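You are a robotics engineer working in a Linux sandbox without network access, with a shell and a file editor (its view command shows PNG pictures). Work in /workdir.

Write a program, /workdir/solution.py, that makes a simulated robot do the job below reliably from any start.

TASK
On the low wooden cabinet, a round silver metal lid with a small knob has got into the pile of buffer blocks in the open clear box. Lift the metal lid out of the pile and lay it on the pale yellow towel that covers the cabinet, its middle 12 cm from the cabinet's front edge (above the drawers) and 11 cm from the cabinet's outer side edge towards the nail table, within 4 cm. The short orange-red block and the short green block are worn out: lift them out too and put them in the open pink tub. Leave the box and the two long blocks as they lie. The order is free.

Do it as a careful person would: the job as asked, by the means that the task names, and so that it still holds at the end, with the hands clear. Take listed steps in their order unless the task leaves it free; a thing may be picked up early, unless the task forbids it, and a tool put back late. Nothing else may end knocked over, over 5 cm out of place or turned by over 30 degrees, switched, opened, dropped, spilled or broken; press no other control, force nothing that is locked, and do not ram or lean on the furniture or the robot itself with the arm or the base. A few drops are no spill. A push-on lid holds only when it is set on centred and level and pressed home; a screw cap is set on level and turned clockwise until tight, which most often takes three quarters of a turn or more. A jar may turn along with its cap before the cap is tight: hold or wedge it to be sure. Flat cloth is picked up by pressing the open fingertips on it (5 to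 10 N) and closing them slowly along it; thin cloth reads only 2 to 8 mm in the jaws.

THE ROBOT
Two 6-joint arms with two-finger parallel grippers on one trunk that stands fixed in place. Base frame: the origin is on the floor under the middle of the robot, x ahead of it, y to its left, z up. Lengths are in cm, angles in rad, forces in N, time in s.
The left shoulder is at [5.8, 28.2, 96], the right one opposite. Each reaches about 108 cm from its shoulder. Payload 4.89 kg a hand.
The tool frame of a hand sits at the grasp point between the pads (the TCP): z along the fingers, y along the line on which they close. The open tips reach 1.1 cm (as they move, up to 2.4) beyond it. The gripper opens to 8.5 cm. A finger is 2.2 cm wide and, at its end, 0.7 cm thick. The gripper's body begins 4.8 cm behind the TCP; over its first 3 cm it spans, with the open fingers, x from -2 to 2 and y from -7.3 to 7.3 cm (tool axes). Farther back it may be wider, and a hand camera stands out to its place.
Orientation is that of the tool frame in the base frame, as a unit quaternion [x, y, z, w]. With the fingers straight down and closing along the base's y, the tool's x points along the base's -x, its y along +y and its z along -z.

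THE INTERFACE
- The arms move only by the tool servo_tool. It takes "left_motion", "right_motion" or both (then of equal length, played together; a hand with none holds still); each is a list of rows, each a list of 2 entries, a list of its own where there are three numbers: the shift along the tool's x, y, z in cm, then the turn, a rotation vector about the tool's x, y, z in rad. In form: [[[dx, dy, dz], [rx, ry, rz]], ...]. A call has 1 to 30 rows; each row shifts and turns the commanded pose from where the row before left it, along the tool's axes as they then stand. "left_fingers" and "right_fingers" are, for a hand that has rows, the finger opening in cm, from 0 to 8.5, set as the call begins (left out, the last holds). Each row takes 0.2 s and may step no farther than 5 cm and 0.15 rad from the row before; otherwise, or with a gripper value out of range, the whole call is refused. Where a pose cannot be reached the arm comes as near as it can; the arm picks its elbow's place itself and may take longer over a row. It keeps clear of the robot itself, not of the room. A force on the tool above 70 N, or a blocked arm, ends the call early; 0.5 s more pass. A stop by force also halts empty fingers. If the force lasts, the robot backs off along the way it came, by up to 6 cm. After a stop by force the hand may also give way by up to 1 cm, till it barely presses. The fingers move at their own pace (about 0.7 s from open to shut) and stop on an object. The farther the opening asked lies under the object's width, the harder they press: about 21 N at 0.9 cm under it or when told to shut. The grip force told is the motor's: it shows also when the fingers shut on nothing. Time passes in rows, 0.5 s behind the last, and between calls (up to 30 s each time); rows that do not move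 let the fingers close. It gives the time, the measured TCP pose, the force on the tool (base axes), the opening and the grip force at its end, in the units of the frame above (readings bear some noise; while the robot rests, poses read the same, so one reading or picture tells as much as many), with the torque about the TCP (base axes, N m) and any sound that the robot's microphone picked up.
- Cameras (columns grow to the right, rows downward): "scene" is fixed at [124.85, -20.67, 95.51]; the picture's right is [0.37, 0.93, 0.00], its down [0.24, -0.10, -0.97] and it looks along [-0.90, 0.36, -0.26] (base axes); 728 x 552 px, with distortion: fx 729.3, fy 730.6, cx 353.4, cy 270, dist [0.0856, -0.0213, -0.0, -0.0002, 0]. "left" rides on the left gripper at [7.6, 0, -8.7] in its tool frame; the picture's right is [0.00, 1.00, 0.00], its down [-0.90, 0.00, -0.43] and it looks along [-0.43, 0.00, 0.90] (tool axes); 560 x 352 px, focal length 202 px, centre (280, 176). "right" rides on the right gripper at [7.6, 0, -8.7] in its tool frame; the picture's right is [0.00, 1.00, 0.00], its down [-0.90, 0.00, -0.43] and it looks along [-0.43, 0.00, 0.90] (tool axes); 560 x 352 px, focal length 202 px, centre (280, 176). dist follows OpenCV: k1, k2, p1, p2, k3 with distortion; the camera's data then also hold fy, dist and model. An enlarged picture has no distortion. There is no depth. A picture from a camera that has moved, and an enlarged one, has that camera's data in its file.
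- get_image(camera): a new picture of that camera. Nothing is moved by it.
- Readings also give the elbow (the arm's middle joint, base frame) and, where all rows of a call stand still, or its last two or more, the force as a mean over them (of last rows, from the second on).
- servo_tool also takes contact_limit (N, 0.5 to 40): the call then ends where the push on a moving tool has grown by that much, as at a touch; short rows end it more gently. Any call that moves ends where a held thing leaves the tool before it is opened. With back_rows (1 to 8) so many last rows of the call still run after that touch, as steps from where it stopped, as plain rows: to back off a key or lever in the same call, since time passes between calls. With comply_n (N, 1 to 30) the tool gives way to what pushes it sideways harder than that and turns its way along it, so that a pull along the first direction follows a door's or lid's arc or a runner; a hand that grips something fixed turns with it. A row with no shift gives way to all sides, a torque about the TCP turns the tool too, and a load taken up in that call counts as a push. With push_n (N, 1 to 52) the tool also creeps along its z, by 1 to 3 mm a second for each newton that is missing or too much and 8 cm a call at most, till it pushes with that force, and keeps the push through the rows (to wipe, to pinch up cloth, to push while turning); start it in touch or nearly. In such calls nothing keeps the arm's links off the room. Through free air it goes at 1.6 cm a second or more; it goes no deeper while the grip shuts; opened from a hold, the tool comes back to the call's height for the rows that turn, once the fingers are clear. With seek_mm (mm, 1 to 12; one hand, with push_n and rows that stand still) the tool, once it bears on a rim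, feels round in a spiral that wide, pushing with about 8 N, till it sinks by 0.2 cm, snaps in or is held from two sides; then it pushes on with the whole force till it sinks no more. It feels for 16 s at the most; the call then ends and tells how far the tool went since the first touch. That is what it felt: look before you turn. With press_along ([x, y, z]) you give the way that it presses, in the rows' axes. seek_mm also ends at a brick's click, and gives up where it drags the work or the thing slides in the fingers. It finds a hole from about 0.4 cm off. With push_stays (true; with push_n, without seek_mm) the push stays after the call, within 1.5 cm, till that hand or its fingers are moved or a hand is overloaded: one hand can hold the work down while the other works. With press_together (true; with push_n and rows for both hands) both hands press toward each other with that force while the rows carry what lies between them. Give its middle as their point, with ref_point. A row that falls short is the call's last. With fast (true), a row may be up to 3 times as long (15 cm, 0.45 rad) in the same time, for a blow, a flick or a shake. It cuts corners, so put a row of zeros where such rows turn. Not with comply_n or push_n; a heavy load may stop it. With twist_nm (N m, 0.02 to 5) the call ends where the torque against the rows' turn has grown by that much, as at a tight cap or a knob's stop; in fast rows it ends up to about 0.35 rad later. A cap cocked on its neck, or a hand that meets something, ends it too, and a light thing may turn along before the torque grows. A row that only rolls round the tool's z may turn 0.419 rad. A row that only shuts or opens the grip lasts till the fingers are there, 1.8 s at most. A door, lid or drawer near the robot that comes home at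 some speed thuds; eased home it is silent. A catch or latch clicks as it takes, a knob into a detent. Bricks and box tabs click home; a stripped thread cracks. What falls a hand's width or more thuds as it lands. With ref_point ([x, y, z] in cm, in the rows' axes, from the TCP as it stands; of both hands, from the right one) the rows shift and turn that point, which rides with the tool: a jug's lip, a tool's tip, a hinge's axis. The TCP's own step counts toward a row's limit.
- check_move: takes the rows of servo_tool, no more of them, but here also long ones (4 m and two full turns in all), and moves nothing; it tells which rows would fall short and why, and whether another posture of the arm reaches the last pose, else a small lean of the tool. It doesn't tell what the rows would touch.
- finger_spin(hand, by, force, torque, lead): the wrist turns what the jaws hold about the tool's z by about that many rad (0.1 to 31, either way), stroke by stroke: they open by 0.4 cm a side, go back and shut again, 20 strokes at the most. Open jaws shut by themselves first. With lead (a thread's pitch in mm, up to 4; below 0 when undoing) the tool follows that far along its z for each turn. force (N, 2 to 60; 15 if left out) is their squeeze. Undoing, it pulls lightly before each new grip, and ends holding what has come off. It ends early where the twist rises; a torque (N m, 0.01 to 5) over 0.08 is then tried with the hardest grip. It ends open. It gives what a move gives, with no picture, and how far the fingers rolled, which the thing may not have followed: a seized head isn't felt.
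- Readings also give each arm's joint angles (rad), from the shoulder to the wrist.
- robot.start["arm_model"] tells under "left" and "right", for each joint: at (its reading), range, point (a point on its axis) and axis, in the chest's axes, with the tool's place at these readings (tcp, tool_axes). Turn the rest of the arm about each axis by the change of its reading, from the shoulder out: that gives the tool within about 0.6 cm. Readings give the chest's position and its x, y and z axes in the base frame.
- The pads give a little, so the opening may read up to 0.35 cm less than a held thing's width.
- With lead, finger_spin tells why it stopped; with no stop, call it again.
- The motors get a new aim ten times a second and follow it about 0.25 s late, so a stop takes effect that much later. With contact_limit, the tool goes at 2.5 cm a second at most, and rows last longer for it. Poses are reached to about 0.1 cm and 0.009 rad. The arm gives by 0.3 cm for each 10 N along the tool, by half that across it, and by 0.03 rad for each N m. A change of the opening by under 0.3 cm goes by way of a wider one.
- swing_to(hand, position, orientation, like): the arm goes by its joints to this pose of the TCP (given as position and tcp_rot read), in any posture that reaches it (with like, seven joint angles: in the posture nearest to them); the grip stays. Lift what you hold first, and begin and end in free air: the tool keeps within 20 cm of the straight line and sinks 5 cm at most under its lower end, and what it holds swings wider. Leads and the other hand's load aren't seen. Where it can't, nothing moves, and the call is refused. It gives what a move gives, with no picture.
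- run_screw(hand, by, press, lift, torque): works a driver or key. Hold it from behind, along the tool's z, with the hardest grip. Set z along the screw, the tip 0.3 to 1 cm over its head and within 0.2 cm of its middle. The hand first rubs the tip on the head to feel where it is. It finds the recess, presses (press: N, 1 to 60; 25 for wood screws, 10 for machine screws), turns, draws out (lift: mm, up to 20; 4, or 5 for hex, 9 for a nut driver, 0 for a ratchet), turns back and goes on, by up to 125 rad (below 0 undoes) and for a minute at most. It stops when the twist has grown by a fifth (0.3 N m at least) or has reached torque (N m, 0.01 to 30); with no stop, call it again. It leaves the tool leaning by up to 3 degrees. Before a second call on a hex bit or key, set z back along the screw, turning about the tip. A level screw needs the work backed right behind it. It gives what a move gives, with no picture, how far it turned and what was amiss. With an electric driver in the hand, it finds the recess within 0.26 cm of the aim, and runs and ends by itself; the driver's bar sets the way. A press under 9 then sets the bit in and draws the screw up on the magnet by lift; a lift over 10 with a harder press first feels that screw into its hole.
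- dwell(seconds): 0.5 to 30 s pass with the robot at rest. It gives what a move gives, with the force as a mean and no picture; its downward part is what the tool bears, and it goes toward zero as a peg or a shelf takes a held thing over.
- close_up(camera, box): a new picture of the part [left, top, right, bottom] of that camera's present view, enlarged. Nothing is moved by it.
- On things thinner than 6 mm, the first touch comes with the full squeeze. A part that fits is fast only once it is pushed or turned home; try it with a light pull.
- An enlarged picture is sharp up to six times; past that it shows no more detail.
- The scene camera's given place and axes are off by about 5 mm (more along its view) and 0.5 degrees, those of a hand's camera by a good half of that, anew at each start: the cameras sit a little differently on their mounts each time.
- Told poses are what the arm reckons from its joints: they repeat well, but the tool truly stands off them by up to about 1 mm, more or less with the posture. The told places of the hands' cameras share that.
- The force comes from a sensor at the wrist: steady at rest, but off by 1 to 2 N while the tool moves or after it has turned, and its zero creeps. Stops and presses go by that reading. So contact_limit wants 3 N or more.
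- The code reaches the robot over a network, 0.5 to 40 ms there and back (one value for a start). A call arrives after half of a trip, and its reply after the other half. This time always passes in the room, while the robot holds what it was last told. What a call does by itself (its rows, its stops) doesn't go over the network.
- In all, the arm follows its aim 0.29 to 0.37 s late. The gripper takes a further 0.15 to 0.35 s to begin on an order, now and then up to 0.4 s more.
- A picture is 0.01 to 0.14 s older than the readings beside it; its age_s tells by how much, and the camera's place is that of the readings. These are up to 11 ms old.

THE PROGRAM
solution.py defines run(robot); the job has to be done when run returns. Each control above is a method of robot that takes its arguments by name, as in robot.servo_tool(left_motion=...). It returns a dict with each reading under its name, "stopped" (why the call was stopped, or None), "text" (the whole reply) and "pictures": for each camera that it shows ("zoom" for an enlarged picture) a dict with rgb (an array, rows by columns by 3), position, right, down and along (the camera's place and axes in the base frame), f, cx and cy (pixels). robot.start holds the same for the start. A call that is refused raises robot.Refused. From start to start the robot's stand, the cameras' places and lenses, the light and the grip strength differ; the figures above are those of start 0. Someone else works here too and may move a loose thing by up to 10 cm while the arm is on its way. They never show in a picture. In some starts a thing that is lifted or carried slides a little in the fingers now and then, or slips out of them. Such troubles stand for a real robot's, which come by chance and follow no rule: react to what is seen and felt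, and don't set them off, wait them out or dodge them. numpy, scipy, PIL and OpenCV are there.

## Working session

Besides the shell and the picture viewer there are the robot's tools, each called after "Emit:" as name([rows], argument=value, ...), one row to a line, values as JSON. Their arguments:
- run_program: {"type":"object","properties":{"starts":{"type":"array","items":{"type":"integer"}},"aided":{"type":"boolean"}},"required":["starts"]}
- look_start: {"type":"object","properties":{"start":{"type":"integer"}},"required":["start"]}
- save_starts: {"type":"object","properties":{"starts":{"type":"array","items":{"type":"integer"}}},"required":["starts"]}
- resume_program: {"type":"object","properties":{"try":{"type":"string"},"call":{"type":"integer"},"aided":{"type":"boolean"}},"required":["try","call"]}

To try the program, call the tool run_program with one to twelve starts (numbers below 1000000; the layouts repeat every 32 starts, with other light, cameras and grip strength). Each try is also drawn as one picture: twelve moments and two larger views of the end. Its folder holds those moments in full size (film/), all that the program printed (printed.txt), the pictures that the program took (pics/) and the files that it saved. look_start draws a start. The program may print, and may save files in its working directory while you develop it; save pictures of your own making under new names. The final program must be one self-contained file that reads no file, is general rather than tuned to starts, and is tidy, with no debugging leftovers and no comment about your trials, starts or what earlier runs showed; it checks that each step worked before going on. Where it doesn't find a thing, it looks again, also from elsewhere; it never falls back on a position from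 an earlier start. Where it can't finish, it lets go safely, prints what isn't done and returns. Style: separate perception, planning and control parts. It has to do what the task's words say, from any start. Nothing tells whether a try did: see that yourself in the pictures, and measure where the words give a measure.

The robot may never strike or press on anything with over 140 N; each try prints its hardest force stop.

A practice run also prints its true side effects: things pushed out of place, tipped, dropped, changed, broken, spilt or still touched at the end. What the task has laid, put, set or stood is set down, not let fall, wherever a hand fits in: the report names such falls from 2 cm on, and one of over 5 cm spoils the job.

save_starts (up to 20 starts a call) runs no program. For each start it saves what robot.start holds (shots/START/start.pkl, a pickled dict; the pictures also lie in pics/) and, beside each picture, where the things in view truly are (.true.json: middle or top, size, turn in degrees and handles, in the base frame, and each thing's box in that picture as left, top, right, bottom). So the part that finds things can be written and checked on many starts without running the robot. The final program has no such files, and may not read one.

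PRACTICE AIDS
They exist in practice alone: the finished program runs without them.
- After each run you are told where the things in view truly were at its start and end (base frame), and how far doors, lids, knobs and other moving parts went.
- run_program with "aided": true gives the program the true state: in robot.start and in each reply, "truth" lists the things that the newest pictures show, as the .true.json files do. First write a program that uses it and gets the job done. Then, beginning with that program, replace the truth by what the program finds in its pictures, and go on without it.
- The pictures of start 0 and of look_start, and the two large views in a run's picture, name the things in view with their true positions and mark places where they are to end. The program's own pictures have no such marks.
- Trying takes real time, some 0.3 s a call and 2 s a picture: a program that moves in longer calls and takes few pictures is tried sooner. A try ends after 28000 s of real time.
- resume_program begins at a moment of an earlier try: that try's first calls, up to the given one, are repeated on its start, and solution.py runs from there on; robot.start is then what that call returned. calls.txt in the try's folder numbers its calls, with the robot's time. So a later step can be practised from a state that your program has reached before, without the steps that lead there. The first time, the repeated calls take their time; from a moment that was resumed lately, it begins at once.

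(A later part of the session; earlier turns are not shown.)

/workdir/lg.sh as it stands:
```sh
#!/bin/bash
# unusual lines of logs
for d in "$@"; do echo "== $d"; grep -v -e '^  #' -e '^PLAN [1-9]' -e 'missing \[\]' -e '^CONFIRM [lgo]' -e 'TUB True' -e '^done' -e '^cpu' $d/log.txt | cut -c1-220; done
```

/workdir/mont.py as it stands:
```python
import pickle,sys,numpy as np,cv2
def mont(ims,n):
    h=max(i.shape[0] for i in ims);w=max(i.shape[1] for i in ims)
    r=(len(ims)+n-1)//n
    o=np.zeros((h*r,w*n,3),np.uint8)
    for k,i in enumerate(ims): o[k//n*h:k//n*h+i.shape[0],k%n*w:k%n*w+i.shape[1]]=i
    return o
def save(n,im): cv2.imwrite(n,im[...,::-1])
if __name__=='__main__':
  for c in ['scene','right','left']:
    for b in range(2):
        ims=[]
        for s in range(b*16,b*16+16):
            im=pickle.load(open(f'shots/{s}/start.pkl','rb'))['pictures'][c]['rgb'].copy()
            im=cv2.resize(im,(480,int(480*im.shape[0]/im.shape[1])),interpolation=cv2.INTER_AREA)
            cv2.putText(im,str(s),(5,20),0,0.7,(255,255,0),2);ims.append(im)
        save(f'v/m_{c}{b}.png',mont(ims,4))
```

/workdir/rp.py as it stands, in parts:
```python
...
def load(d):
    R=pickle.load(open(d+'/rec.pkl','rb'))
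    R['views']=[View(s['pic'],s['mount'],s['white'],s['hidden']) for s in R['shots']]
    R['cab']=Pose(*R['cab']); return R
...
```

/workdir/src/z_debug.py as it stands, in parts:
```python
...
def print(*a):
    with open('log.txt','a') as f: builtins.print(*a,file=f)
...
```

Emit:
run_program(starts=[59,60,61,62,63,64,65,66,67,68,69,70], aided=true)

```text
start 59: the program ran to its end; ended at 164 s after 93 calls; force stops 0; side effects: none; picture: runs/013_start59/film.png
truly, at the start (base frame, cm): plug middle [70.2, 8.5, 66.0], turned 1.0 degrees; cream cabinet towel middle [69.2, -8.4, 59.8], its own corners [[52.7, -30.2, 59.8], [82.7, -30.5, 60.1], [84.3, 11.7, 59.8], [54.4, 12.3, 59.8]], 100% lying open; green buffer block middle [60.2, 8.3, 63.3], turned 0.0 degrees; pink tub middle [61.2, -8.1, 62.1], turned 0.0 degrees; orange buffer block middle [60.2, 4.2, 62.7], turned 0.0 degrees; first chair outer armrest middle [63.5, 38.8, 68.0], turned to -0.0 degrees (shut 0.0, open 100.0); clear tool box middle [65.0, 6.0, 63.3], turned 0.0 degrees; grey buffer block middle [67.0, 7.7, 61.7], turned 1.0 degrees; yellow buffer block middle [67.0, 4.6, 61.7], turned 0.0 degrees; first cabinet top drawer middle [66.1, -8.7, 49.8], slid to 0.0 (shut 0.0, open 26.0)
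truly, at the end (base frame, cm): plug middle [64.8, -22.1, 61.4], turned 62.0 degrees; cream cabinet towel middle [69.2, -8.4, 59.8], its own corners [[52.7, -30.2, 59.8], [82.7, -30.5, 60.1], [84.3, 11.7, 59.8], [54.4, 12.3, 59.8]], 100% lying open; green buffer block middle [61.2, -10.1, 63.2], turned 0.0 degrees; pink tub middle [61.2, -8.1, 62.1], turned 1.0 degrees; orange buffer block middle [61.2, -5.9, 62.7], turned 0.0 degrees; yellow buffer block middle [67.0, 4.6, 61.7], turned 0.0 degrees; clear tool box middle [65.0, 6.0, 63.3], turned 0.0 degrees; grey buffer block middle [67.0, 7.6, 61.7], turned 1.0 degrees; first cabinet top drawer middle [66.1, -8.7, 49.8], slid to 0.0 (shut 0.0, open 26.0); first chair outer armrest middle [63.5, 38.8, 68.0], turned to -0.0 degrees (shut 0.0, open 100.0)
truly, parts that move: first chair outer armrest turns from 0 (shut) to 100 (open) degrees: -0 at the start, -0 to -0 on the way, -0 at the end; first cabinet top drawer slides from 0 (shut) to 260 (open) mm: 0 at the start, 0 to 0 on the way, 0 at the end; first cabinet second drawer slides from 0 (shut) to 260 (open) mm: 0 at the start, 0 to 0 on the way, 0 at the end; first cabinet third drawer slides from 0 (shut) to 260 (open) mm: 0 at the start, 0 to 0 on the way, 0 at the end

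start 60: the program ran to its end; ended at 162 s after 93 calls; force stops 0; side effects: none; picture: runs/013_start60/film.png
truly, at the start (base frame, cm): plug middle [65.2, 8.5, 66.0], turned 1.0 degrees; cream cabinet towel middle [64.2, -8.4, 59.8], its own corners [[47.7, -30.2, 59.8], [77.7, -30.5, 60.1], [79.3, 11.7, 59.8], [49.4, 12.3, 59.8]], 100% lying open; green buffer block middle [55.2, 8.3, 63.3], turned 0.0 degrees; pink tub middle [56.2, -8.1, 62.1], turned 0.0 degrees; orange buffer block middle [55.2, 4.2, 62.7], turned 0.0 degrees; first chair outer armrest middle [58.5, 38.8, 68.0], turned to -0.0 degrees (shut 0.0, open 100.0); grey buffer block middle [62.0, 7.7, 61.7], turned 1.0 degrees; clear tool box middle [60.0, 6.0, 63.3], turned 0.0 degrees; yellow buffer block middle [62.0, 4.6, 61.7], turned 0.0 degrees
truly, at the end (base frame, cm): plug middle [59.8, -21.9, 61.4], turned 64.0 degrees; cream cabinet towel middle [64.2, -8.4, 59.8], its own corners [[47.7, -30.2, 59.8], [77.7, -30.5, 60.1], [79.3, 11.7, 59.8], [49.4, 12.3, 59.8]], 100% lying open; green buffer block middle [56.5, -10.3, 63.2], turned 3.0 degrees; pink tub middle [56.3, -8.1, 62.1], turned 2.0 degrees; orange buffer block middle [56.3, -6.1, 62.7], turned 0.0 degrees; yellow buffer block middle [62.1, 4.6, 61.7], turned 0.0 degrees; clear tool box middle [60.0, 6.0, 63.3], turned 0.0 degrees; grey buffer block middle [62.0, 7.7, 61.7], turned 1.0 degrees; first chair outer armrest middle [58.5, 38.8, 68.0], turned to -0.0 degrees (shut 0.0, open 100.0)
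truly, parts that move: first chair outer armrest turns from 0 (shut) to 100 (open) degrees: -0 at the start, -0 to -0 on the way, -0 at the end; first cabinet top drawer slides from 0 (shut) to 260 (open) mm: 0 at the start, 0 to 0 on the way, 0 at the end; first cabinet second drawer slides from 0 (shut) to 260 (open) mm: 0 at the start, 0 to 0 on the way, 0 at the end; first cabinet third drawer slides from 0 (shut) to 260 (open) mm: 0 at the start, 0 to 0 on the way, 0 at the end

start 61: the program ran to its end; ended at 175 s after 100 calls; force stops 0; side effects: none; picture: runs/013_start61/film.png
truly, at the start (base frame, cm): plug middle [70.2, 8.5, 66.0], turned 1.0 degrees; cream cabinet towel middle [69.2, -8.4, 59.8], its own corners [[52.7, -30.2, 59.8], [82.7, -30.5, 60.1], [84.3, 11.7, 59.8], [54.4, 12.3, 59.8]], 100% lying open; green buffer block middle [60.2, 8.3, 63.3], turned 0.0 degrees; pink tub middle [61.2, -8.1, 62.1], turned 0.0 degrees; orange buffer block middle [60.2, 4.2, 62.7], turned 0.0 degrees; first chair outer armrest middle [63.5, 38.8, 68.0], turned to -0.0 degrees (shut 0.0, open 100.0); grey buffer block middle [67.0, 7.7, 61.7], turned 1.0 degrees; yellow buffer block middle [67.0, 4.6, 61.7], turned 0.0 degrees; clear tool box middle [65.0, 6.0, 63.3], turned 0.0 degrees; first cabinet top drawer middle [66.1, -8.7, 49.8], slid to 0.0 (shut 0.0, open 26.0)
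truly, at the end (base frame, cm): plug middle [64.8, -22.0, 61.4], turned 52.0 degrees; cream cabinet towel middle [69.2, -8.4, 59.8], its own corners [[52.7, -30.2, 59.8], [82.7, -30.5, 60.1], [84.3, 11.7, 59.8], [54.4, 12.3, 59.8]], 100% lying open; green buffer block middle [61.4, -10.4, 63.2], turned 1.0 degrees; pink tub middle [61.2, -8.2, 62.1], turned 0.0 degrees; orange buffer block middle [61.2, -6.1, 62.7], turned -89.0 degrees; yellow buffer block middle [67.0, 4.6, 61.7], turned 0.0 degrees; clear tool box middle [65.0, 6.0, 63.3], turned 0.0 degrees; grey buffer block middle [67.0, 7.7, 61.7], turned 2.0 degrees; first chair outer armrest middle [63.5, 38.8, 68.0], turned to -0.0 degrees (shut 0.0, open 100.0)
truly, parts that move: first chair outer armrest turns from 0 (shut) to 100 (open) degrees: -0 at the start, -0 to -0 on the way, -0 at the end; first cabinet top drawer slides from 0 (shut) to 260 (open) mm: 0 at the start, 0 to 0 on the way, 0 at the end; first cabinet second drawer slides from 0 (shut) to 260 (open) mm: 0 at the start, 0 to 0 on the way, 0 at the end; first cabinet third drawer slides from 0 (shut) to 260 (open) mm: 0 at the start, 0 to 0 on the way, 0 at the end

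start 62: the program ran to its end; ended at 167 s after 93 calls; force stops 0; side effects: none; picture: runs/013_start62/film.png
truly, at the start (base frame, cm): plug middle [65.2, 8.5, 66.0], turned 1.0 degrees; cream cabinet towel middle [64.2, -8.4, 59.8], its own corners [[47.7, -30.2, 59.8], [77.7, -30.5, 60.1], [79.3, 11.7, 59.8], [49.4, 12.3, 59.8]], 100% lying open; green buffer block middle [55.2, 8.3, 63.3], turned 0.0 degrees; pink tub middle [56.2, -8.1, 62.1], turned 0.0 degrees; orange buffer block middle [55.2, 4.2, 62.7], turned 0.0 degrees; first chair outer armrest middle [58.5, 38.8, 68.0], turned to -0.0 degrees (shut 0.0, open 100.0); grey buffer block middle [62.0, 7.7, 61.7], turned 1.0 degrees; clear tool box middle [60.0, 6.0, 63.3], turned 0.0 degrees; yellow buffer block middle [62.0, 4.6, 61.7], turned 0.0 degrees
truly, at the end (base frame, cm): plug middle [60.0, -21.9, 61.4], turned 72.0 degrees; cream cabinet towel middle [64.2, -8.4, 59.8], its own corners [[47.7, -30.2, 59.8], [77.7, -30.5, 60.1], [79.3, 11.7, 59.8], [49.4, 12.3, 59.8]], 100% lying open; green buffer block middle [56.3, -10.4, 63.2], turned 2.0 degrees; pink tub middle [56.2, -8.2, 62.1], turned 2.0 degrees; orange buffer block middle [56.3, -6.1, 62.7], turned 0.0 degrees; yellow buffer block middle [62.0, 4.6, 61.7], turned 0.0 degrees; clear tool box middle [60.0, 6.0, 63.3], turned 0.0 degrees; grey buffer block middle [62.0, 7.6, 61.7], turned 2.0 degrees; first chair outer armrest middle [58.5, 38.8, 68.0], turned to -0.0 degrees (shut 0.0, open 100.0)
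truly, parts that move: first chair outer armrest turns from 0 (shut) to 100 (open) degrees: -0 at the start, -0 to -0 on the way, -0 at the end; first cabinet top drawer slides from 0 (shut) to 260 (open) mm: 0 at the start, 0 to 0 on the way, 0 at the end; first cabinet second drawer slides from 0 (shut) to 260 (open) mm: 0 at the start, 0 to 0 on the way, 0 at the end; first cabinet third drawer slides from 0 (shut) to 260 (open) mm: 0 at the start, 0 to 0 on the way, 0 at the end

start 63: the program ran to its end; ended at 165 s after 93 calls; force stops 0; side effects: none; picture: runs/013_start63/film.png
truly, at the start (base frame, cm): plug middle [65.2, 8.5, 66.0], turned 1.0 degrees; cream cabinet towel middle [64.2, -8.4, 59.8], its own corners [[47.7, -30.2, 59.8], [77.7, -30.5, 60.1], [79.3, 11.7, 59.8], [49.4, 12.3, 59.8]], 100% lying open; green buffer block middle [55.2, 8.3, 63.3], turned 0.0 degrees; pink tub middle [56.2, -8.1, 62.1], turned 0.0 degrees; orange buffer block middle [55.2, 4.2, 62.7], turned 0.0 degrees; first chair outer armrest middle [58.5, 38.8, 68.0], turned to -0.0 degrees (shut 0.0, open 100.0); clear tool box middle [60.0, 6.0, 63.3], turned 0.0 degrees; grey buffer block middle [62.0, 7.7, 61.7], turned 1.0 degrees; yellow buffer block middle [62.0, 4.6, 61.7], turned 0.0 degrees
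truly, at the end (base frame, cm): plug middle [59.9, -21.9, 61.4], turned 68.0 degrees; cream cabinet towel middle [64.2, -8.4, 59.8], its own corners [[47.7, -30.2, 59.8], [77.7, -30.5, 60.1], [79.3, 11.7, 59.8], [49.4, 12.3, 59.8]], 100% lying open; green buffer block middle [56.3, -10.2, 63.2], turned 0.0 degrees; pink tub middle [56.2, -8.2, 62.1], turned 0.0 degrees; orange buffer block middle [56.2, -6.1, 62.7], turned 1.0 degrees; yellow buffer block middle [62.1, 4.6, 61.7], turned 0.0 degrees; clear tool box middle [60.0, 6.0, 63.3], turned 0.0 degrees; grey buffer block middle [62.0, 7.7, 61.7], turned 1.0 degrees; first cabinet top drawer middle [61.1, -8.7, 49.8], slid to 0.0 (shut 0.0, open 26.0); first chair outer armrest middle [58.5, 38.8, 68.0], turned to -0.0 degrees (shut 0.0, open 100.0)
truly, parts that move: first chair outer armrest turns from 0 (shut) to 100 (open) degrees: -0 at the start, -0 to -0 on the way, -0 at the end; first cabinet top drawer slides from 0 (shut) to 260 (open) mm: 0 at the start, 0 to 0 on the way, 0 at the end; first cabinet second drawer slides from 0 (shut) to 260 (open) mm: 0 at the start, 0 to 0 on the way, 0 at the end; first cabinet third drawer slides from 0 (shut) to 260 (open) mm: 0 at the start, 0 to 0 on the way, 0 at the end

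start 64: the program ran to its end; ended at 163 s after 93 calls; force stops 0; side effects: none; picture: runs/013_start64/film.png
truly, at the start (base frame, cm): plug middle [70.2, 13.5, 66.0], turned 1.0 degrees; cream cabinet towel middle [69.2, -3.4, 59.8], its own corners [[52.7, -25.2, 59.8], [82.7, -25.5, 60.1], [84.3, 16.7, 59.8], [54.4, 17.3, 59.8]], 100% lying open; green buffer block middle [60.2, 13.3, 63.3], turned 0.0 degrees; pink tub middle [61.2, -3.1, 62.1], turned 0.0 degrees; orange buffer block middle [60.2, 9.2, 62.7], turned 0.0 degrees; first chair outer armrest middle [63.5, 43.8, 68.0], turned to -0.0 degrees (shut 0.0, open 100.0); clear tool box middle [65.0, 11.0, 63.3], turned 0.0 degrees; grey buffer block middle [67.0, 12.7, 61.7], turned 1.0 degrees; yellow buffer block middle [67.0, 9.6, 61.7], turned 0.0 degrees
truly, at the end (base frame, cm): plug middle [64.8, -17.0, 61.4], turned 64.0 degrees; cream cabinet towel middle [69.2, -3.4, 59.8], its own corners [[52.7, -25.2, 59.8], [82.7, -25.5, 60.1], [84.3, 16.7, 59.8], [54.4, 17.3, 59.8]], 100% lying open; green buffer block middle [61.2, -5.3, 63.2], turned 0.0 degrees; pink tub middle [61.2, -3.1, 62.1], turned 0.0 degrees; orange buffer block middle [61.2, -1.0, 62.7], turned 0.0 degrees; yellow buffer block middle [67.1, 9.6, 61.7], turned 0.0 degrees; clear tool box middle [65.0, 11.0, 63.3], turned 0.0 degrees; grey buffer block middle [67.0, 12.6, 61.7], turned 2.0 degrees; first cabinet top drawer middle [66.1, -3.7, 49.8], slid to 0.0 (shut 0.0, open 26.0); first chair outer armrest middle [63.5, 43.8, 68.0], turned to -0.0 degrees (shut 0.0, open 100.0)
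truly, parts that move: first chair outer armrest turns from 0 (shut) to 100 (open) degrees: -0 at the start, -0 to -0 on the way, -0 at the end; first cabinet top drawer slides from 0 (shut) to 260 (open) mm: 0 at the start, 0 to 0 on the way, 0 at the end; first cabinet second drawer slides from 0 (shut) to 260 (open) mm: 0 at the start, 0 to 0 on the way, 0 at the end; first cabinet third drawer slides from 0 (shut) to 260 (open) mm: 0 at the start, 0 to 0 on the way, 0 at the end

start 65: the program ran to its end; ended at 165 s after 93 calls; force stops 0; side effects: none; picture: runs/013_start65/film.png
truly, at the start (base frame, cm): plug middle [65.2, 13.5, 66.0], turned 1.0 degrees; cream cabinet towel middle [64.2, -3.4, 59.8], its own corners [[47.7, -25.2, 59.8], [77.7, -25.5, 60.1], [79.3, 16.7, 59.8], [49.4, 17.3, 59.8]], 100% lying open; green buffer block middle [55.2, 13.3, 63.3], turned 0.0 degrees; pink tub middle [56.2, -3.1, 62.1], turned 0.0 degrees; orange buffer block middle [55.2, 9.2, 62.7], turned 0.0 degrees; first chair outer armrest middle [58.5, 43.8, 68.0], turned to -0.0 degrees (shut 0.0, open 100.0); yellow buffer block middle [62.0, 9.6, 61.7], turned 0.0 degrees; clear tool box middle [60.0, 11.0, 63.3], turned 0.0 degrees; grey buffer block middle [62.0, 12.7, 61.7], turned 1.0 degrees
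truly, at the end (base frame, cm): plug middle [59.9, -16.8, 61.4], turned 67.0 degrees; cream cabinet towel middle [64.2, -3.4, 59.8], its own corners [[47.7, -25.2, 59.8], [77.7, -25.5, 60.1], [79.3, 16.7, 59.8], [49.4, 17.3, 59.8]], 100% lying open; green buffer block middle [56.2, -5.2, 63.2], turned 0.0 degrees; pink tub middle [56.2, -3.2, 62.1], turned 0.0 degrees; orange buffer block middle [56.2, -1.1, 62.7], turned 0.0 degrees; yellow buffer block middle [62.0, 9.5, 61.7], turned 0.0 degrees; clear tool box middle [60.0, 10.9, 63.3], turned 0.0 degrees; grey buffer block middle [62.0, 12.6, 61.7], turned 1.0 degrees; first chair outer armrest middle [58.5, 43.8, 68.0], turned to -0.0 degrees (shut 0.0, open 100.0)
truly, parts that move: first chair outer armrest turns from 0 (shut) to 100 (open) degrees: -0 at the start, -0 to -0 on the way, -0 at the end; first cabinet top drawer slides from 0 (shut) to 260 (open) mm: 0 at the start, 0 to 0 on the way, 0 at the end; first cabinet second drawer slides from 0 (shut) to 260 (open) mm: 0 at the start, 0 to 0 on the way, 0 at the end; first cabinet third drawer slides from 0 (shut) to 260 (open) mm: 0 at the start, 0 to 0 on the way, 0 at the end

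start 66: the program ran to its end; ended at 161 s after 93 calls; force stops 0; side effects: none; picture: runs/013_start66/film.png
truly, at the start (base frame, cm): plug middle [70.2, 18.5, 66.0], turned 1.0 degrees; cream cabinet towel middle [69.2, 1.6, 59.8], its own corners [[52.7, -20.2, 59.8], [82.7, -20.5, 60.1], [84.3, 21.7, 59.8], [54.4, 22.3, 59.8]], 100% lying open; green buffer block middle [60.2, 18.3, 63.3], turned 0.0 degrees; pink tub middle [61.2, 1.9, 62.1], turned 0.0 degrees; orange buffer block middle [60.2, 14.2, 62.7], turned 0.0 degrees; first chair outer armrest middle [63.5, 48.8, 68.0], turned to -0.0 degrees (shut 0.0, open 100.0); grey buffer block middle [67.0, 17.7, 61.7], turned 1.0 degrees; clear tool box middle [65.0, 16.0, 63.3], turned 0.0 degrees; yellow buffer block middle [67.0, 14.6, 61.7], turned 0.0 degrees; first cabinet top drawer middle [66.1, 1.3, 49.8], slid to 0.0 (shut 0.0, open 26.0)
truly, at the end (base frame, cm): plug middle [64.9, -11.9, 61.4], turned 68.0 degrees; cream cabinet towel middle [69.2, 1.6, 59.8], its own corners [[52.7, -20.2, 59.8], [82.7, -20.5, 60.1], [84.3, 21.7, 59.8], [54.4, 22.3, 59.8]], 100% lying open; green buffer block middle [61.1, -0.3, 63.2], turned 0.0 degrees; pink tub middle [61.2, 1.9, 62.1], turned 0.0 degrees; orange buffer block middle [61.1, 4.1, 62.7], turned 0.0 degrees; yellow buffer block middle [67.1, 14.6, 61.7], turned 0.0 degrees; clear tool box middle [65.0, 16.0, 63.3], turned 0.0 degrees; grey buffer block middle [67.0, 17.6, 61.7], turned 2.0 degrees; first cabinet top drawer middle [66.1, 1.3, 49.8], slid to 0.0 (shut 0.0, open 26.0); first chair outer armrest middle [63.5, 48.8, 68.0], turned to -0.0 degrees (shut 0.0, open 100.0)
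truly, parts that move: first chair outer armrest turns from 0 (shut) to 100 (open) degrees: -0 at the start, -0 to -0 on the way, -0 at the end; first cabinet top drawer slides from 0 (shut) to 260 (open) mm: 0 at the start, 0 to 0 on the way, 0 at the end; first cabinet second drawer slides from 0 (shut) to 260 (open) mm: 0 at the start, 0 to 0 on the way, 0 at the end; first cabinet third drawer slides from 0 (shut) to 260 (open) mm: 0 at the start, 0 to 0 on the way, 0 at the end

start 67: the program ran to its end; ended at 164 s after 93 calls; force stops 0; side effects: none; picture: runs/013_start67/film.png
truly, at the start (base frame, cm): plug middle [65.2, 18.5, 66.0], turned 1.0 degrees; cream cabinet towel middle [64.2, 1.6, 59.8], its own corners [[47.7, -20.2, 59.8], [77.7, -20.5, 60.1], [79.3, 21.7, 59.8], [49.4, 22.3, 59.8]], 100% lying open; green buffer block middle [55.2, 18.3, 63.3], turned 0.0 degrees; pink tub middle [56.2, 1.9, 62.1], turned 0.0 degrees; orange buffer block middle [55.2, 14.2, 62.7], turned 0.0 degrees; first chair outer armrest middle [58.5, 48.8, 68.0], turned to -0.0 degrees (shut 0.0, open 100.0); yellow buffer block middle [62.0, 14.6, 61.7], turned 0.0 degrees; clear tool box middle [60.0, 16.0, 63.3], turned 0.0 degrees; grey buffer block middle [62.0, 17.7, 61.7], turned 1.0 degrees; first cabinet top drawer middle [61.1, 1.3, 49.8], slid to 0.0 (shut 0.0, open 26.0)
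truly, at the end (base frame, cm): plug middle [59.8, -12.0, 61.4], turned 70.0 degrees; cream cabinet towel middle [64.2, 1.6, 59.8], its own corners [[47.7, -20.2, 59.8], [77.7, -20.5, 60.1], [79.3, 21.7, 59.8], [49.4, 22.3, 59.8]], 100% lying open; green buffer block middle [56.3, -0.4, 63.2], turned 0.0 degrees; pink tub middle [56.2, 1.8, 62.1], turned 0.0 degrees; orange buffer block middle [56.2, 4.0, 62.7], turned 0.0 degrees; yellow buffer block middle [62.1, 14.6, 61.7], turned 0.0 degrees; clear tool box middle [60.0, 16.0, 63.3], turned 0.0 degrees; grey buffer block middle [62.0, 17.6, 61.7], turned 1.0 degrees; first cabinet top drawer middle [61.1, 1.3, 49.8], slid to 0.0 (shut 0.0, open 26.0); first chair outer armrest middle [58.5, 48.8, 68.0], turned to -0.0 degrees (shut 0.0, open 100.0)
truly, parts that move: first chair outer armrest turns from 0 (shut) to 100 (open) degrees: -0 at the start, -0 to -0 on the way, -0 at the end; first cabinet top drawer slides from 0 (shut) to 260 (open) mm: 0 at the start, 0 to 0 on the way, 0 at the end; first cabinet second drawer slides from 0 (shut) to 260 (open) mm: 0 at the start, 0 to 0 on the way, 0 at the end; first cabinet third drawer slides from 0 (shut) to 260 (open) mm: 0 at the start, 0 to 0 on the way, 0 at the end

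start 68: the program ran to its end; ended at 169 s after 93 calls; force stops 0; side effects: none; picture: runs/013_start68/film.png
truly, at the start (base frame, cm): plug middle [75.2, 18.5, 66.0], turned 1.0 degrees; cream cabinet towel middle [74.2, 1.6, 59.8], its own corners [[57.7, -20.2, 59.8], [87.7, -20.5, 60.1], [89.3, 21.7, 59.8], [59.4, 22.3, 59.8]], 100% lying open; green buffer block middle [65.2, 18.3, 63.3], turned 0.0 degrees; pink tub middle [66.2, 1.9, 62.1], turned 0.0 degrees; orange buffer block middle [65.2, 14.2, 62.7], turned 0.0 degrees; first chair outer armrest middle [68.5, 48.8, 68.0], turned to -0.0 degrees (shut 0.0, open 100.0); clear tool box middle [70.0, 16.0, 63.3], turned 0.0 degrees; grey buffer block middle [72.0, 17.7, 61.7], turned 1.0 degrees; yellow buffer block middle [72.0, 14.6, 61.7], turned 0.0 degrees; first cabinet top drawer middle [71.1, 1.3, 49.8], slid to 0.0 (shut 0.0, open 26.0)
truly, at the end (base frame, cm): plug middle [70.1, -12.0, 61.4], turned 65.0 degrees; cream cabinet towel middle [74.2, 1.6, 59.8], its own corners [[57.7, -20.2, 59.8], [87.7, -20.5, 60.1], [89.3, 21.7, 59.8], [59.4, 22.3, 59.8]], 100% lying open; green buffer block middle [66.6, -1.1, 63.2], turned 2.0 degrees; pink tub middle [66.4, 0.9, 62.1], turned 1.0 degrees; orange buffer block middle [66.2, 3.9, 62.7], turned -90.0 degrees; yellow buffer block middle [72.0, 14.6, 61.7], turned 0.0 degrees; clear tool box middle [70.0, 16.0, 63.3], turned 0.0 degrees; grey buffer block middle [72.0, 17.7, 61.7], turned 2.0 degrees; first cabinet top drawer middle [71.1, 1.3, 49.8], slid to 0.0 (shut 0.0, open 26.0); first chair outer armrest middle [68.5, 48.8, 68.0], turned to -0.0 degrees (shut 0.0, open 100.0)
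truly, parts that move: first chair outer armrest turns from 0 (shut) to 100 (open) degrees: -0 at the start, -0 to -0 on the way, -0 at the end; first cabinet top drawer slides from 0 (shut) to 260 (open) mm: 0 at the start, 0 to 0 on the way, 0 at the end; first cabinet second drawer slides from 0 (shut) to 260 (open) mm: 0 at the start, 0 to 0 on the way, 0 at the end; first cabinet third drawer slides from 0 (shut) to 260 (open) mm: 0 at the start, 0 to 0 on the way, 0 at the end

start 69: the program ran to its end; ended at 164 s after 93 calls; force stops 0; side effects: none; picture: runs/013_start69/film.png
truly, at the start (base frame, cm): plug middle [75.2, 13.5, 66.0], turned 1.0 degrees; cream cabinet towel middle [74.2, -3.4, 59.8], its own corners [[57.7, -25.2, 59.8], [87.7, -25.5, 60.1], [89.3, 16.7, 59.8], [59.4, 17.3, 59.8]], 100% lying open; green buffer block middle [65.2, 13.3, 63.3], turned 0.0 degrees; pink tub middle [66.2, -3.1, 62.1], turned 0.0 degrees; orange buffer block middle [65.2, 9.2, 62.7], turned 0.0 degrees; first chair outer armrest middle [68.5, 43.8, 68.0], turned to -0.0 degrees (shut 0.0, open 100.0); clear tool box middle [70.0, 11.0, 63.3], turned 0.0 degrees; grey buffer block middle [72.0, 12.7, 61.7], turned 1.0 degrees; yellow buffer block middle [72.0, 9.6, 61.7], turned 0.0 degrees; first cabinet top drawer middle [71.1, -3.7, 49.8], slid to 0.0 (shut 0.0, open 26.0)
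truly, at the end (base frame, cm): plug middle [69.8, -17.1, 61.4], turned 64.0 degrees; cream cabinet towel middle [74.2, -3.4, 59.8], its own corners [[57.7, -25.2, 59.8], [87.7, -25.5, 60.1], [89.3, 16.7, 59.8], [59.4, 17.3, 59.8]], 100% lying open; green buffer block middle [66.2, -5.3, 63.2], turned 0.0 degrees; pink tub middle [66.2, -3.2, 62.1], turned 0.0 degrees; orange buffer block middle [66.2, -1.1, 62.7], turned 0.0 degrees; yellow buffer block middle [72.1, 9.5, 61.7], turned 0.0 degrees; clear tool box middle [70.0, 10.9, 63.3], turned 0.0 degrees; grey buffer block middle [72.0, 12.6, 61.7], turned 2.0 degrees; first cabinet top drawer middle [71.1, -3.7, 49.8], slid to 0.0 (shut 0.0, open 26.0); first chair outer armrest middle [68.5, 43.8, 68.0], turned to -0.0 degrees (shut 0.0, open 100.0)
truly, parts that move: first chair outer armrest turns from 0 (shut) to 100 (open) degrees: -0 at the start, -0 to -0 on the way, -0 at the end; first cabinet top drawer slides from 0 (shut) to 260 (open) mm: 0 at the start, 0 to 0 on the way, 0 at the end; first cabinet second drawer slides from 0 (shut) to 260 (open) mm: 0 at the start, 0 to 0 on the way, 0 at the end; first cabinet third drawer slides from 0 (shut) to 260 (open) mm: 0 at the start, 0 to 0 on the way, 0 at the end

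start 70: the program ran to its end; ended at 180 s after 100 calls; force stops 0; side effects: none; picture: runs/013_start70/film.png
truly, at the start (base frame, cm): plug middle [70.2, 8.5, 66.0], turned 1.0 degrees; cream cabinet towel middle [69.2, -8.4, 59.8], its own corners [[52.7, -30.2, 59.8], [82.7, -30.5, 60.1], [84.3, 11.7, 59.8], [54.4, 12.3, 59.8]], 100% lying open; green buffer block middle [60.2, 8.3, 63.3], turned 0.0 degrees; pink tub middle [61.2, -8.1, 62.1], turned 0.0 degrees; orange buffer block middle [60.2, 4.2, 62.7], turned 0.0 degrees; first chair outer armrest middle [63.5, 38.8, 68.0], turned to -0.0 degrees (shut 0.0, open 100.0); grey buffer block middle [67.0, 7.7, 61.7], turned 1.0 degrees; clear tool box middle [65.0, 6.0, 63.3], turned 0.0 degrees; yellow buffer block middle [67.0, 4.6, 61.7], turned 0.0 degrees
truly, at the end (base frame, cm): plug middle [64.7, -22.0, 61.4], turned 65.0 degrees; cream cabinet towel middle [69.2, -8.4, 59.8], its own corners [[52.7, -30.2, 59.8], [82.7, -30.5, 60.1], [84.3, 11.7, 59.8], [54.4, 12.3, 59.8]], 100% lying open; green buffer block middle [61.9, -11.5, 63.2], turned 4.0 degrees; pink tub middle [61.8, -9.4, 62.1], turned 3.0 degrees; orange buffer block middle [61.3, -5.9, 62.7], turned -91.0 degrees; yellow buffer block middle [67.0, 4.5, 61.7], turned 0.0 degrees; clear tool box middle [65.0, 5.9, 63.3], turned 0.0 degrees; grey buffer block middle [67.0, 7.6, 61.7], turned 1.0 degrees; first cabinet top drawer middle [66.1, -8.7, 49.8], slid to 0.0 (shut 0.0, open 26.0); first chair outer armrest middle [63.5, 38.8, 68.0], turned to -0.0 degrees (shut 0.0, open 100.0)
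truly, parts that move: first chair outer armrest turns from 0 (shut) to 100 (open) degrees: -0 at the start, -0 to -0 on the way, -0 at the end; first cabinet top drawer slides from 0 (shut) to 260 (open) mm: 0 at the start, 0 to 0 on the way, 0 at the end; first cabinet second drawer slides from 0 (shut) to 260 (open) mm: 0 at the start, 0 to 0 on the way, 0 at the end; first cabinet third drawer slides from 0 (shut) to 260 (open) mm: 0 at the start, 0 to 0 on the way, 0 at the end
```

```bash
cd /workdir && ./lg.sh runs/013_* | grep -v 'HELD False' | cut -c1-200; for s in 68 70; do echo == $s; awk '/^CONFIRM orange/{f=1} f' runs/013_start$s/log.txt | cut -c1-170; done
```

```text
== runs/013_start59
== runs/013_start60
== runs/013_start61
the metal lid: it has slid in the fingers
HELD True lid [ 65.61 -21.99  63.88] t25 err [ 0.21  0.01 -0.22] t26
== runs/013_start62
== runs/013_start63
== runs/013_start64
== runs/013_start65
== runs/013_start66
== runs/013_start67
== runs/013_start68
== runs/013_start69
== runs/013_start70
the orange-red block: it has slid in the fingers
HELD True orange [61.2  -6.59 65.89] t2 err [-0.   -0.39 -0.31] t0
== 68
CONFIRM orange [65.28 14.21 62.77] t0 err [0.08 0.01 0.07] t0
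  #74 t=132.5 [65.28, 16.74, 71.07] [  0. -15.   0.] [1.1, 1.8, 1.0] 4.12 
  #75 t=135.9 [65.33, 14.8, 64.53] [  1. -15.   0.] [-0.4, -0.8, 0.5] 4.12 feel
  #76 t=137.8 [65.31, 14.79, 64.52] [  1. -15.  -0.] [-0.4, -1.3, 0.5] 2.41 
  #77 t=140.2 [65.27, 14.78, 72.4] [  1. -15.  -0.] [-0.7, -0.1, -0.6] 2.41 
PLAN 1 (array([66.24,  3.99, 64.57]), array([-90.,  -0.,  -0.]), 2.41, 3.71, -0.13)
  #79 t=144.5 [66.3, -0.97, 72.49] [-90.  -0.  -0.] [-1.3, -1.4, -0.9] 2.41 
TUB True
  #81 t=146.4 [66.21, 4.0, 72.5] [-90.  -0.   0.] [-1.9, -1.4, -1.6] 2.41 
  #82 t=149.0 [66.33, 3.94, 67.55] [-90.  -0.  -0.] [0.6, 0.7, 1.1] 2.41 feel
HELD False orange [66.34  3.96 65.71] t0 err [ 0.04 -0.04 -0.19] t1
  #84 t=151.1 [66.21, 3.98, 65.48] [-90.   0.   0.] [-0.3, -1.2, -0.7] 2.41 feel
  #85 t=154.1 [66.24, 3.92, 64.29] [-90.  -0.  -0.] [0.7, 0.7, 2.1] 2.41 feel stopped in row 11 (right hand): the force on the tool changed by as much as was asked; the c
  #86 t=156.1 [66.17, 4.02, 64.17] [-90.  -0.  -0.] [0.1, 0.6, 0.1] 3.76 
  #87 t=158.7 [66.21, 4.03, 78.08] [-90.  -0.   0.] [0.5, 0.3, -0.5] 3.76 
  #88 t=162.4 [73.23, -8.66, 89.07] [ 0.  0. -0.] [1.5, 1.6, 0.8] 8.51 
  #90 t=164.9 [71.12, 14.29, 87.92] [0. 0. 0.] [1.3, 1.4, 0.0] 8.51 
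  #92 t=168.6 [78.13, 7.33, 85.15] [-90.  -0.   0.] [0.0, 0.3, -0.7] 8.51 
SURVEY goal [ 70.11 -11.99  60.04] missing [] tub [66.49  0.9  62.14] t0 err [ 0.09 -0.    0.04] t0 | lid [ 70.25 -12.    61.37] t0 err [ 0.15  0.   -0.03] t0 | green [66
done: the lid lies at its place on the towel and both short blocks are in the tub
cpu 22.2
== 70
CONFIRM orange [60.17  4.11 62.74] t0 err [-0.03 -0.09  0.04] t0
  #74 t=134.6 [60.19, 6.61, 71.14] [  0. -15.  -0.] [1.9, -1.2, -3.6] 4.07 
  #75 t=138.3 [60.19, 4.78, 64.4] [  0. -15.   0.] [-0.2, 0.1, 0.3] 4.07 feel
  #76 t=140.0 [60.19, 4.78, 64.39] [  0. -15.   0.] [0.0, 0.2, 0.2] 2.39 
  #77 t=142.5 [60.17, 4.87, 72.31] [  0. -15.   0.] [0.0, -0.1, -0.7] 2.39 
PLAN 1 (array([61.14, -6.13, 64.51]), array([-90.,   0.,   0.]), 2.39, 3.6900000000000004, -0.13)
  #79 t=146.9 [61.13, -11.14, 72.37] [-90.   0.   0.] [-1.8, 1.1, 3.2] 2.39 
TUB True
  #81 t=149.0 [61.14, -6.18, 72.35] [-90.   0.  -0.] [-2.4, 0.5, 3.4] 2.39 
  #82 t=151.7 [61.2, -6.12, 67.56] [-90.   0.   0.] [0.4, 0.6, 0.8] 2.39 feel
the orange-red block: it has slid in the fingers
HELD True orange [61.2  -6.59 65.89] t2 err [-0.   -0.39 -0.31] t0
  #84 t=153.7 [61.16, -6.13, 72.12] [-90.   0.   0.] [0.5, 0.8, -0.7] 2.39 
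PLAN 1 (array([61.14, -5.58, 64.39]), array([-90.,  -2.,  -0.]), 2.39, 3.6900000000000004, -0.13)
  #86 t=155.7 [61.07, -10.53, 72.18] [-90.  -2.  -0.] [0.3, 1.1, 0.1] 2.39 
TUB True
  #88 t=157.6 [61.15, -5.63, 72.13] [-90.  -2.   0.] [0.1, 0.0, 0.1] 2.39 
  #89 t=160.3 [61.15, -5.64, 67.47] [-90.  -2.  -0.] [0.0, 0.4, 0.5] 2.39 feel
HELD False orange [61.15 -6.18 65.82] t0 err [-0.05 -0.38 -0.08] t2
  #91 t=162.5 [61.17, -5.63, 65.29] [-90.  -2.  -0.] [0.1, 0.0, -0.5] 2.39 feel
  #92 t=165.2 [61.24, -5.6, 64.26] [-90.  -2.  -0.] [0.3, -0.2, 1.8] 2.39 feel stopped in row 11 (right hand): the force on the tool changed by as much as was asked; the 
  #93 t=166.9 [61.15, -5.55, 64.16] [-90.  -2.  -0.] [-0.1, 0.7, -0.2] 3.69 
  #94 t=169.6 [61.15, -5.33, 78.11] [-90.  -3.  -0.] [0.1, 0.3, -1.2] 3.69 
  #95 t=173.3 [67.88, -18.72, 89.0] [-0.  0. -0.] [1.6, -0.6, -4.5] 8.51 
  #97 t=175.8 [66.13, 4.23, 87.99] [-0.  0.  0.] [1.6, -0.8, -3.7] 8.51 
  #99 t=179.6 [72.95, -2.76, 85.05] [-90.  -0.  -0.] [-0.4, 0.5, -0.5] 8.51 
SURVEY goal [ 64.76 -22.02  60.04] missing [] tub [61.79 -9.49 62.14] t0 err [-0.01 -0.09  0.04] t0 | lid [ 64.71 -22.09  61.28] t1 err [ 0.01 -0.09 -0.12] t0 | green [ 6
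done: the lid lies at its place on the towel and both short blocks are in the tub
cpu 22.2
```

```bash
cd /workdir && cat > t13.py <<'E'
from rp import *
ims=[]
for s in (68,70,61):
    R=load(f'runs/013_start{s}')
    print(s,[(sh['call'],sh['who'][:5],sh['truth'].get('pink tub',{}).get('centre')[:2]) for sh in R['shots'][-9:]])
    if s!=61: ims+=[v.rgb.astype(np.uint8) for v in R['views'][-6:-3]]
save('v/a.png',mont(ims,3))
E
python3 t13.py; for s in 61 64 68 70; do grep -h '^PLAN' runs/013_start$s/log.txt | cut -c1-120; echo; done; awk '/^CONFIRM orange/{f=1} f' runs/013_start64/log.txt | cut -c1-150 | sed -n 9,15p
```

```text
68 [(66, 'look_', [66.2, 1.9]), (68, 'look_', [66.2, 1.9]), (70, 'look_', [66.2, 1.9]), (73, 'pick_', [66.2, 1.9]), (80, 'check', [66.2, 1.9]), (83, 'new', [66.2, 1.9]), (89, 'look_', [66.4, 0.9]), (91, 'look_', [66.4, 0.9]), (93, 'look_', [66.4, 0.9])]
70 [(70, 'look_', [61.2, -8.1]), (73, 'pick_', [61.2, -8.1]), (80, 'check', [61.2, -8.1]), (83, 'new', [61.2, -8.1]), (87, 'check', [61.2, -8.1]), (90, 'new', [61.2, -8.1]), (96, 'look_', [61.8, -9.4]), (98, 'look_', [61.8, -9.4]), (100, 'look_', [61.8, -9.4])]
61 [(73, 'look_', [61.2, -8.1]), (75, 'look_', [61.2, -8.1]), (77, 'look_', [61.2, -8.1]), (80, 'pick_', [61.2, -8.1]), (87, 'check', [61.2, -8.1]), (90, 'new', [61.2, -8.1]), (96, 'look_', [61.2, -8.2]), (98, 'look_', [61.2, -8.2]), (100, 'look_', [61.2, -8.2])]
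PLAN 1 (array([70.22,  7.41, 67.68]), array([-59.,  36.,   1.]), 2.0, 3.7, -0.99)
PLAN 1 (array([ 64.8 , -21.96,  63.35]), array([0., 0., 0.]), 2.08, 3.38, -0.0)
PLAN 1 (array([ 65.11, -21.97,  63.97]), array([-0.,  0., 25.]), 2.08, 3.38, -0.0)
PLAN 1 (array([60.16,  8.29, 65.98]), array([-86.,   0.,   0.]), 2.0, 3.7, 1.65)
PLAN 1 (array([ 61.2 , -10.18,  65.77]), array([-89.,  -0.,  -0.]), 2.0, 3.3, -0.09)
PLAN 1 (array([60.16,  4.89, 64.29]), array([  0., -15.,  -0.]), 2.4, 4.1, 0.39)
PLAN 1 (array([61.15, -6.05, 64.52]), array([-89.,   0.,   0.]), 2.4, 3.7, -0.13)

PLAN 1 (array([70.26, 12.27, 67.91]), array([-59.,  36.,   1.]), 2.0, 3.7, -0.98)
PLAN 1 (array([ 64.74, -16.99,  63.49]), array([ 0., -0.,  0.]), 2.06, 3.3600000000000003, -0.0)
PLAN 1 (array([60.21, 13.18, 66.09]), array([-86.,   0.,   0.]), 2.0, 3.7, 1.65)
PLAN 1 (array([61.15, -5.27, 65.87]), array([-90.,   0.,   0.]), 1.99, 3.29, -0.09)
PLAN 1 (array([60.21,  9.1 , 66.05]), array([-91.,   0.,   0.]), 2.4, 4.1, 0.62)
PLAN 1 (array([61.13, -1.08, 66.12]), array([-90.,  -0.,  -0.]), 2.42, 3.7199999999999998, -0.13)

PLAN 1 (array([75.29, 17.29, 67.8 ]), array([-60.,  37.,   0.]), 2.0, 3.7, -1.01)
PLAN 1 (array([ 70.12, -12.02,  63.45]), array([ 0.,  0., -0.]), 2.08, 3.38, -0.0)
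PLAN 1 (array([65.24, 18.27, 66.09]), array([-87.,   0.,   0.]), 2.0, 3.7, 1.65)
PLAN 1 (array([66.3 , -0.12, 65.87]), array([-90.,   0.,   0.]), 2.01, 3.3099999999999996, -0.09)
PLAN 1 (array([65.25, 14.84, 64.37]), array([ -0., -15.,   0.]), 2.4, 4.1, 0.39)
PLAN 1 (array([66.24,  3.99, 64.57]), array([-90.,  -0.,  -0.]), 2.41, 3.71, -0.13)

PLAN 1 (array([70.24,  7.29, 67.73]), array([-57.,  36.,   2.]), 2.0, 3.7, -0.99)
PLAN 1 (array([ 64.79, -22.04,  63.4 ]), array([-0.,  0.,  0.]), 2.09, 3.3899999999999997, -0.0)
PLAN 1 (array([60.12,  8.14, 65.99]), array([-87.,   0.,   0.]), 2.0, 3.7, 1.64)
PLAN 1 (array([ 61.14, -10.34,  65.72]), array([-90.,   0.,   0.]), 2.05, 3.3499999999999996, -0.09)
PLAN 1 (array([60.13,  4.73, 64.32]), array([ -1., -15.,   0.]), 2.4, 4.1, 0.39)
PLAN 1 (array([61.14, -6.13, 64.51]), array([-90.,   0.,   0.]), 2.39, 3.6900000000000004, -0.13)
PLAN 1 (array([61.14, -5.58, 64.39]), array([-90.,  -2.,  -0.]), 2.39, 3.6900000000000004, -0.13)

  #81 t=142.4 [61.18, -1.05, 73.85] [-90.  -0.   0.] [0.2, 0.0, 0.1] 2.42 
  #82 t=145.0 [61.16, -1.06, 69.14] [-90.  -0.  -0.] [0.7, 0.2, -0.1] 2.42 feel
HELD False orange [61.18 -1.03 65.82] t0 err [-0.02 -0.03  0.42] t0
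  #84 t=147.2 [61.15, -1.12, 67.04] [-90.  -0.   0.] [-0.4, 0.3, 0.2] 2.42 feel
  #85 t=149.3 [61.17, -1.08, 66.38] [-90.  -0.   0.] [-0.1, -0.4, 2.1] 2.42 feel stopped in row 8 (right hand): the force on the tool changed by as mu
  #86 t=151.0 [61.15, -1.09, 66.33] [-90.  -0.   0.] [0.2, -0.2, 0.0] 3.71 
  #87 t=153.5 [61.14, -0.99, 78.12] [-90.  -0.   0.] [0.0, -0.1, -0.5] 3.71 
```

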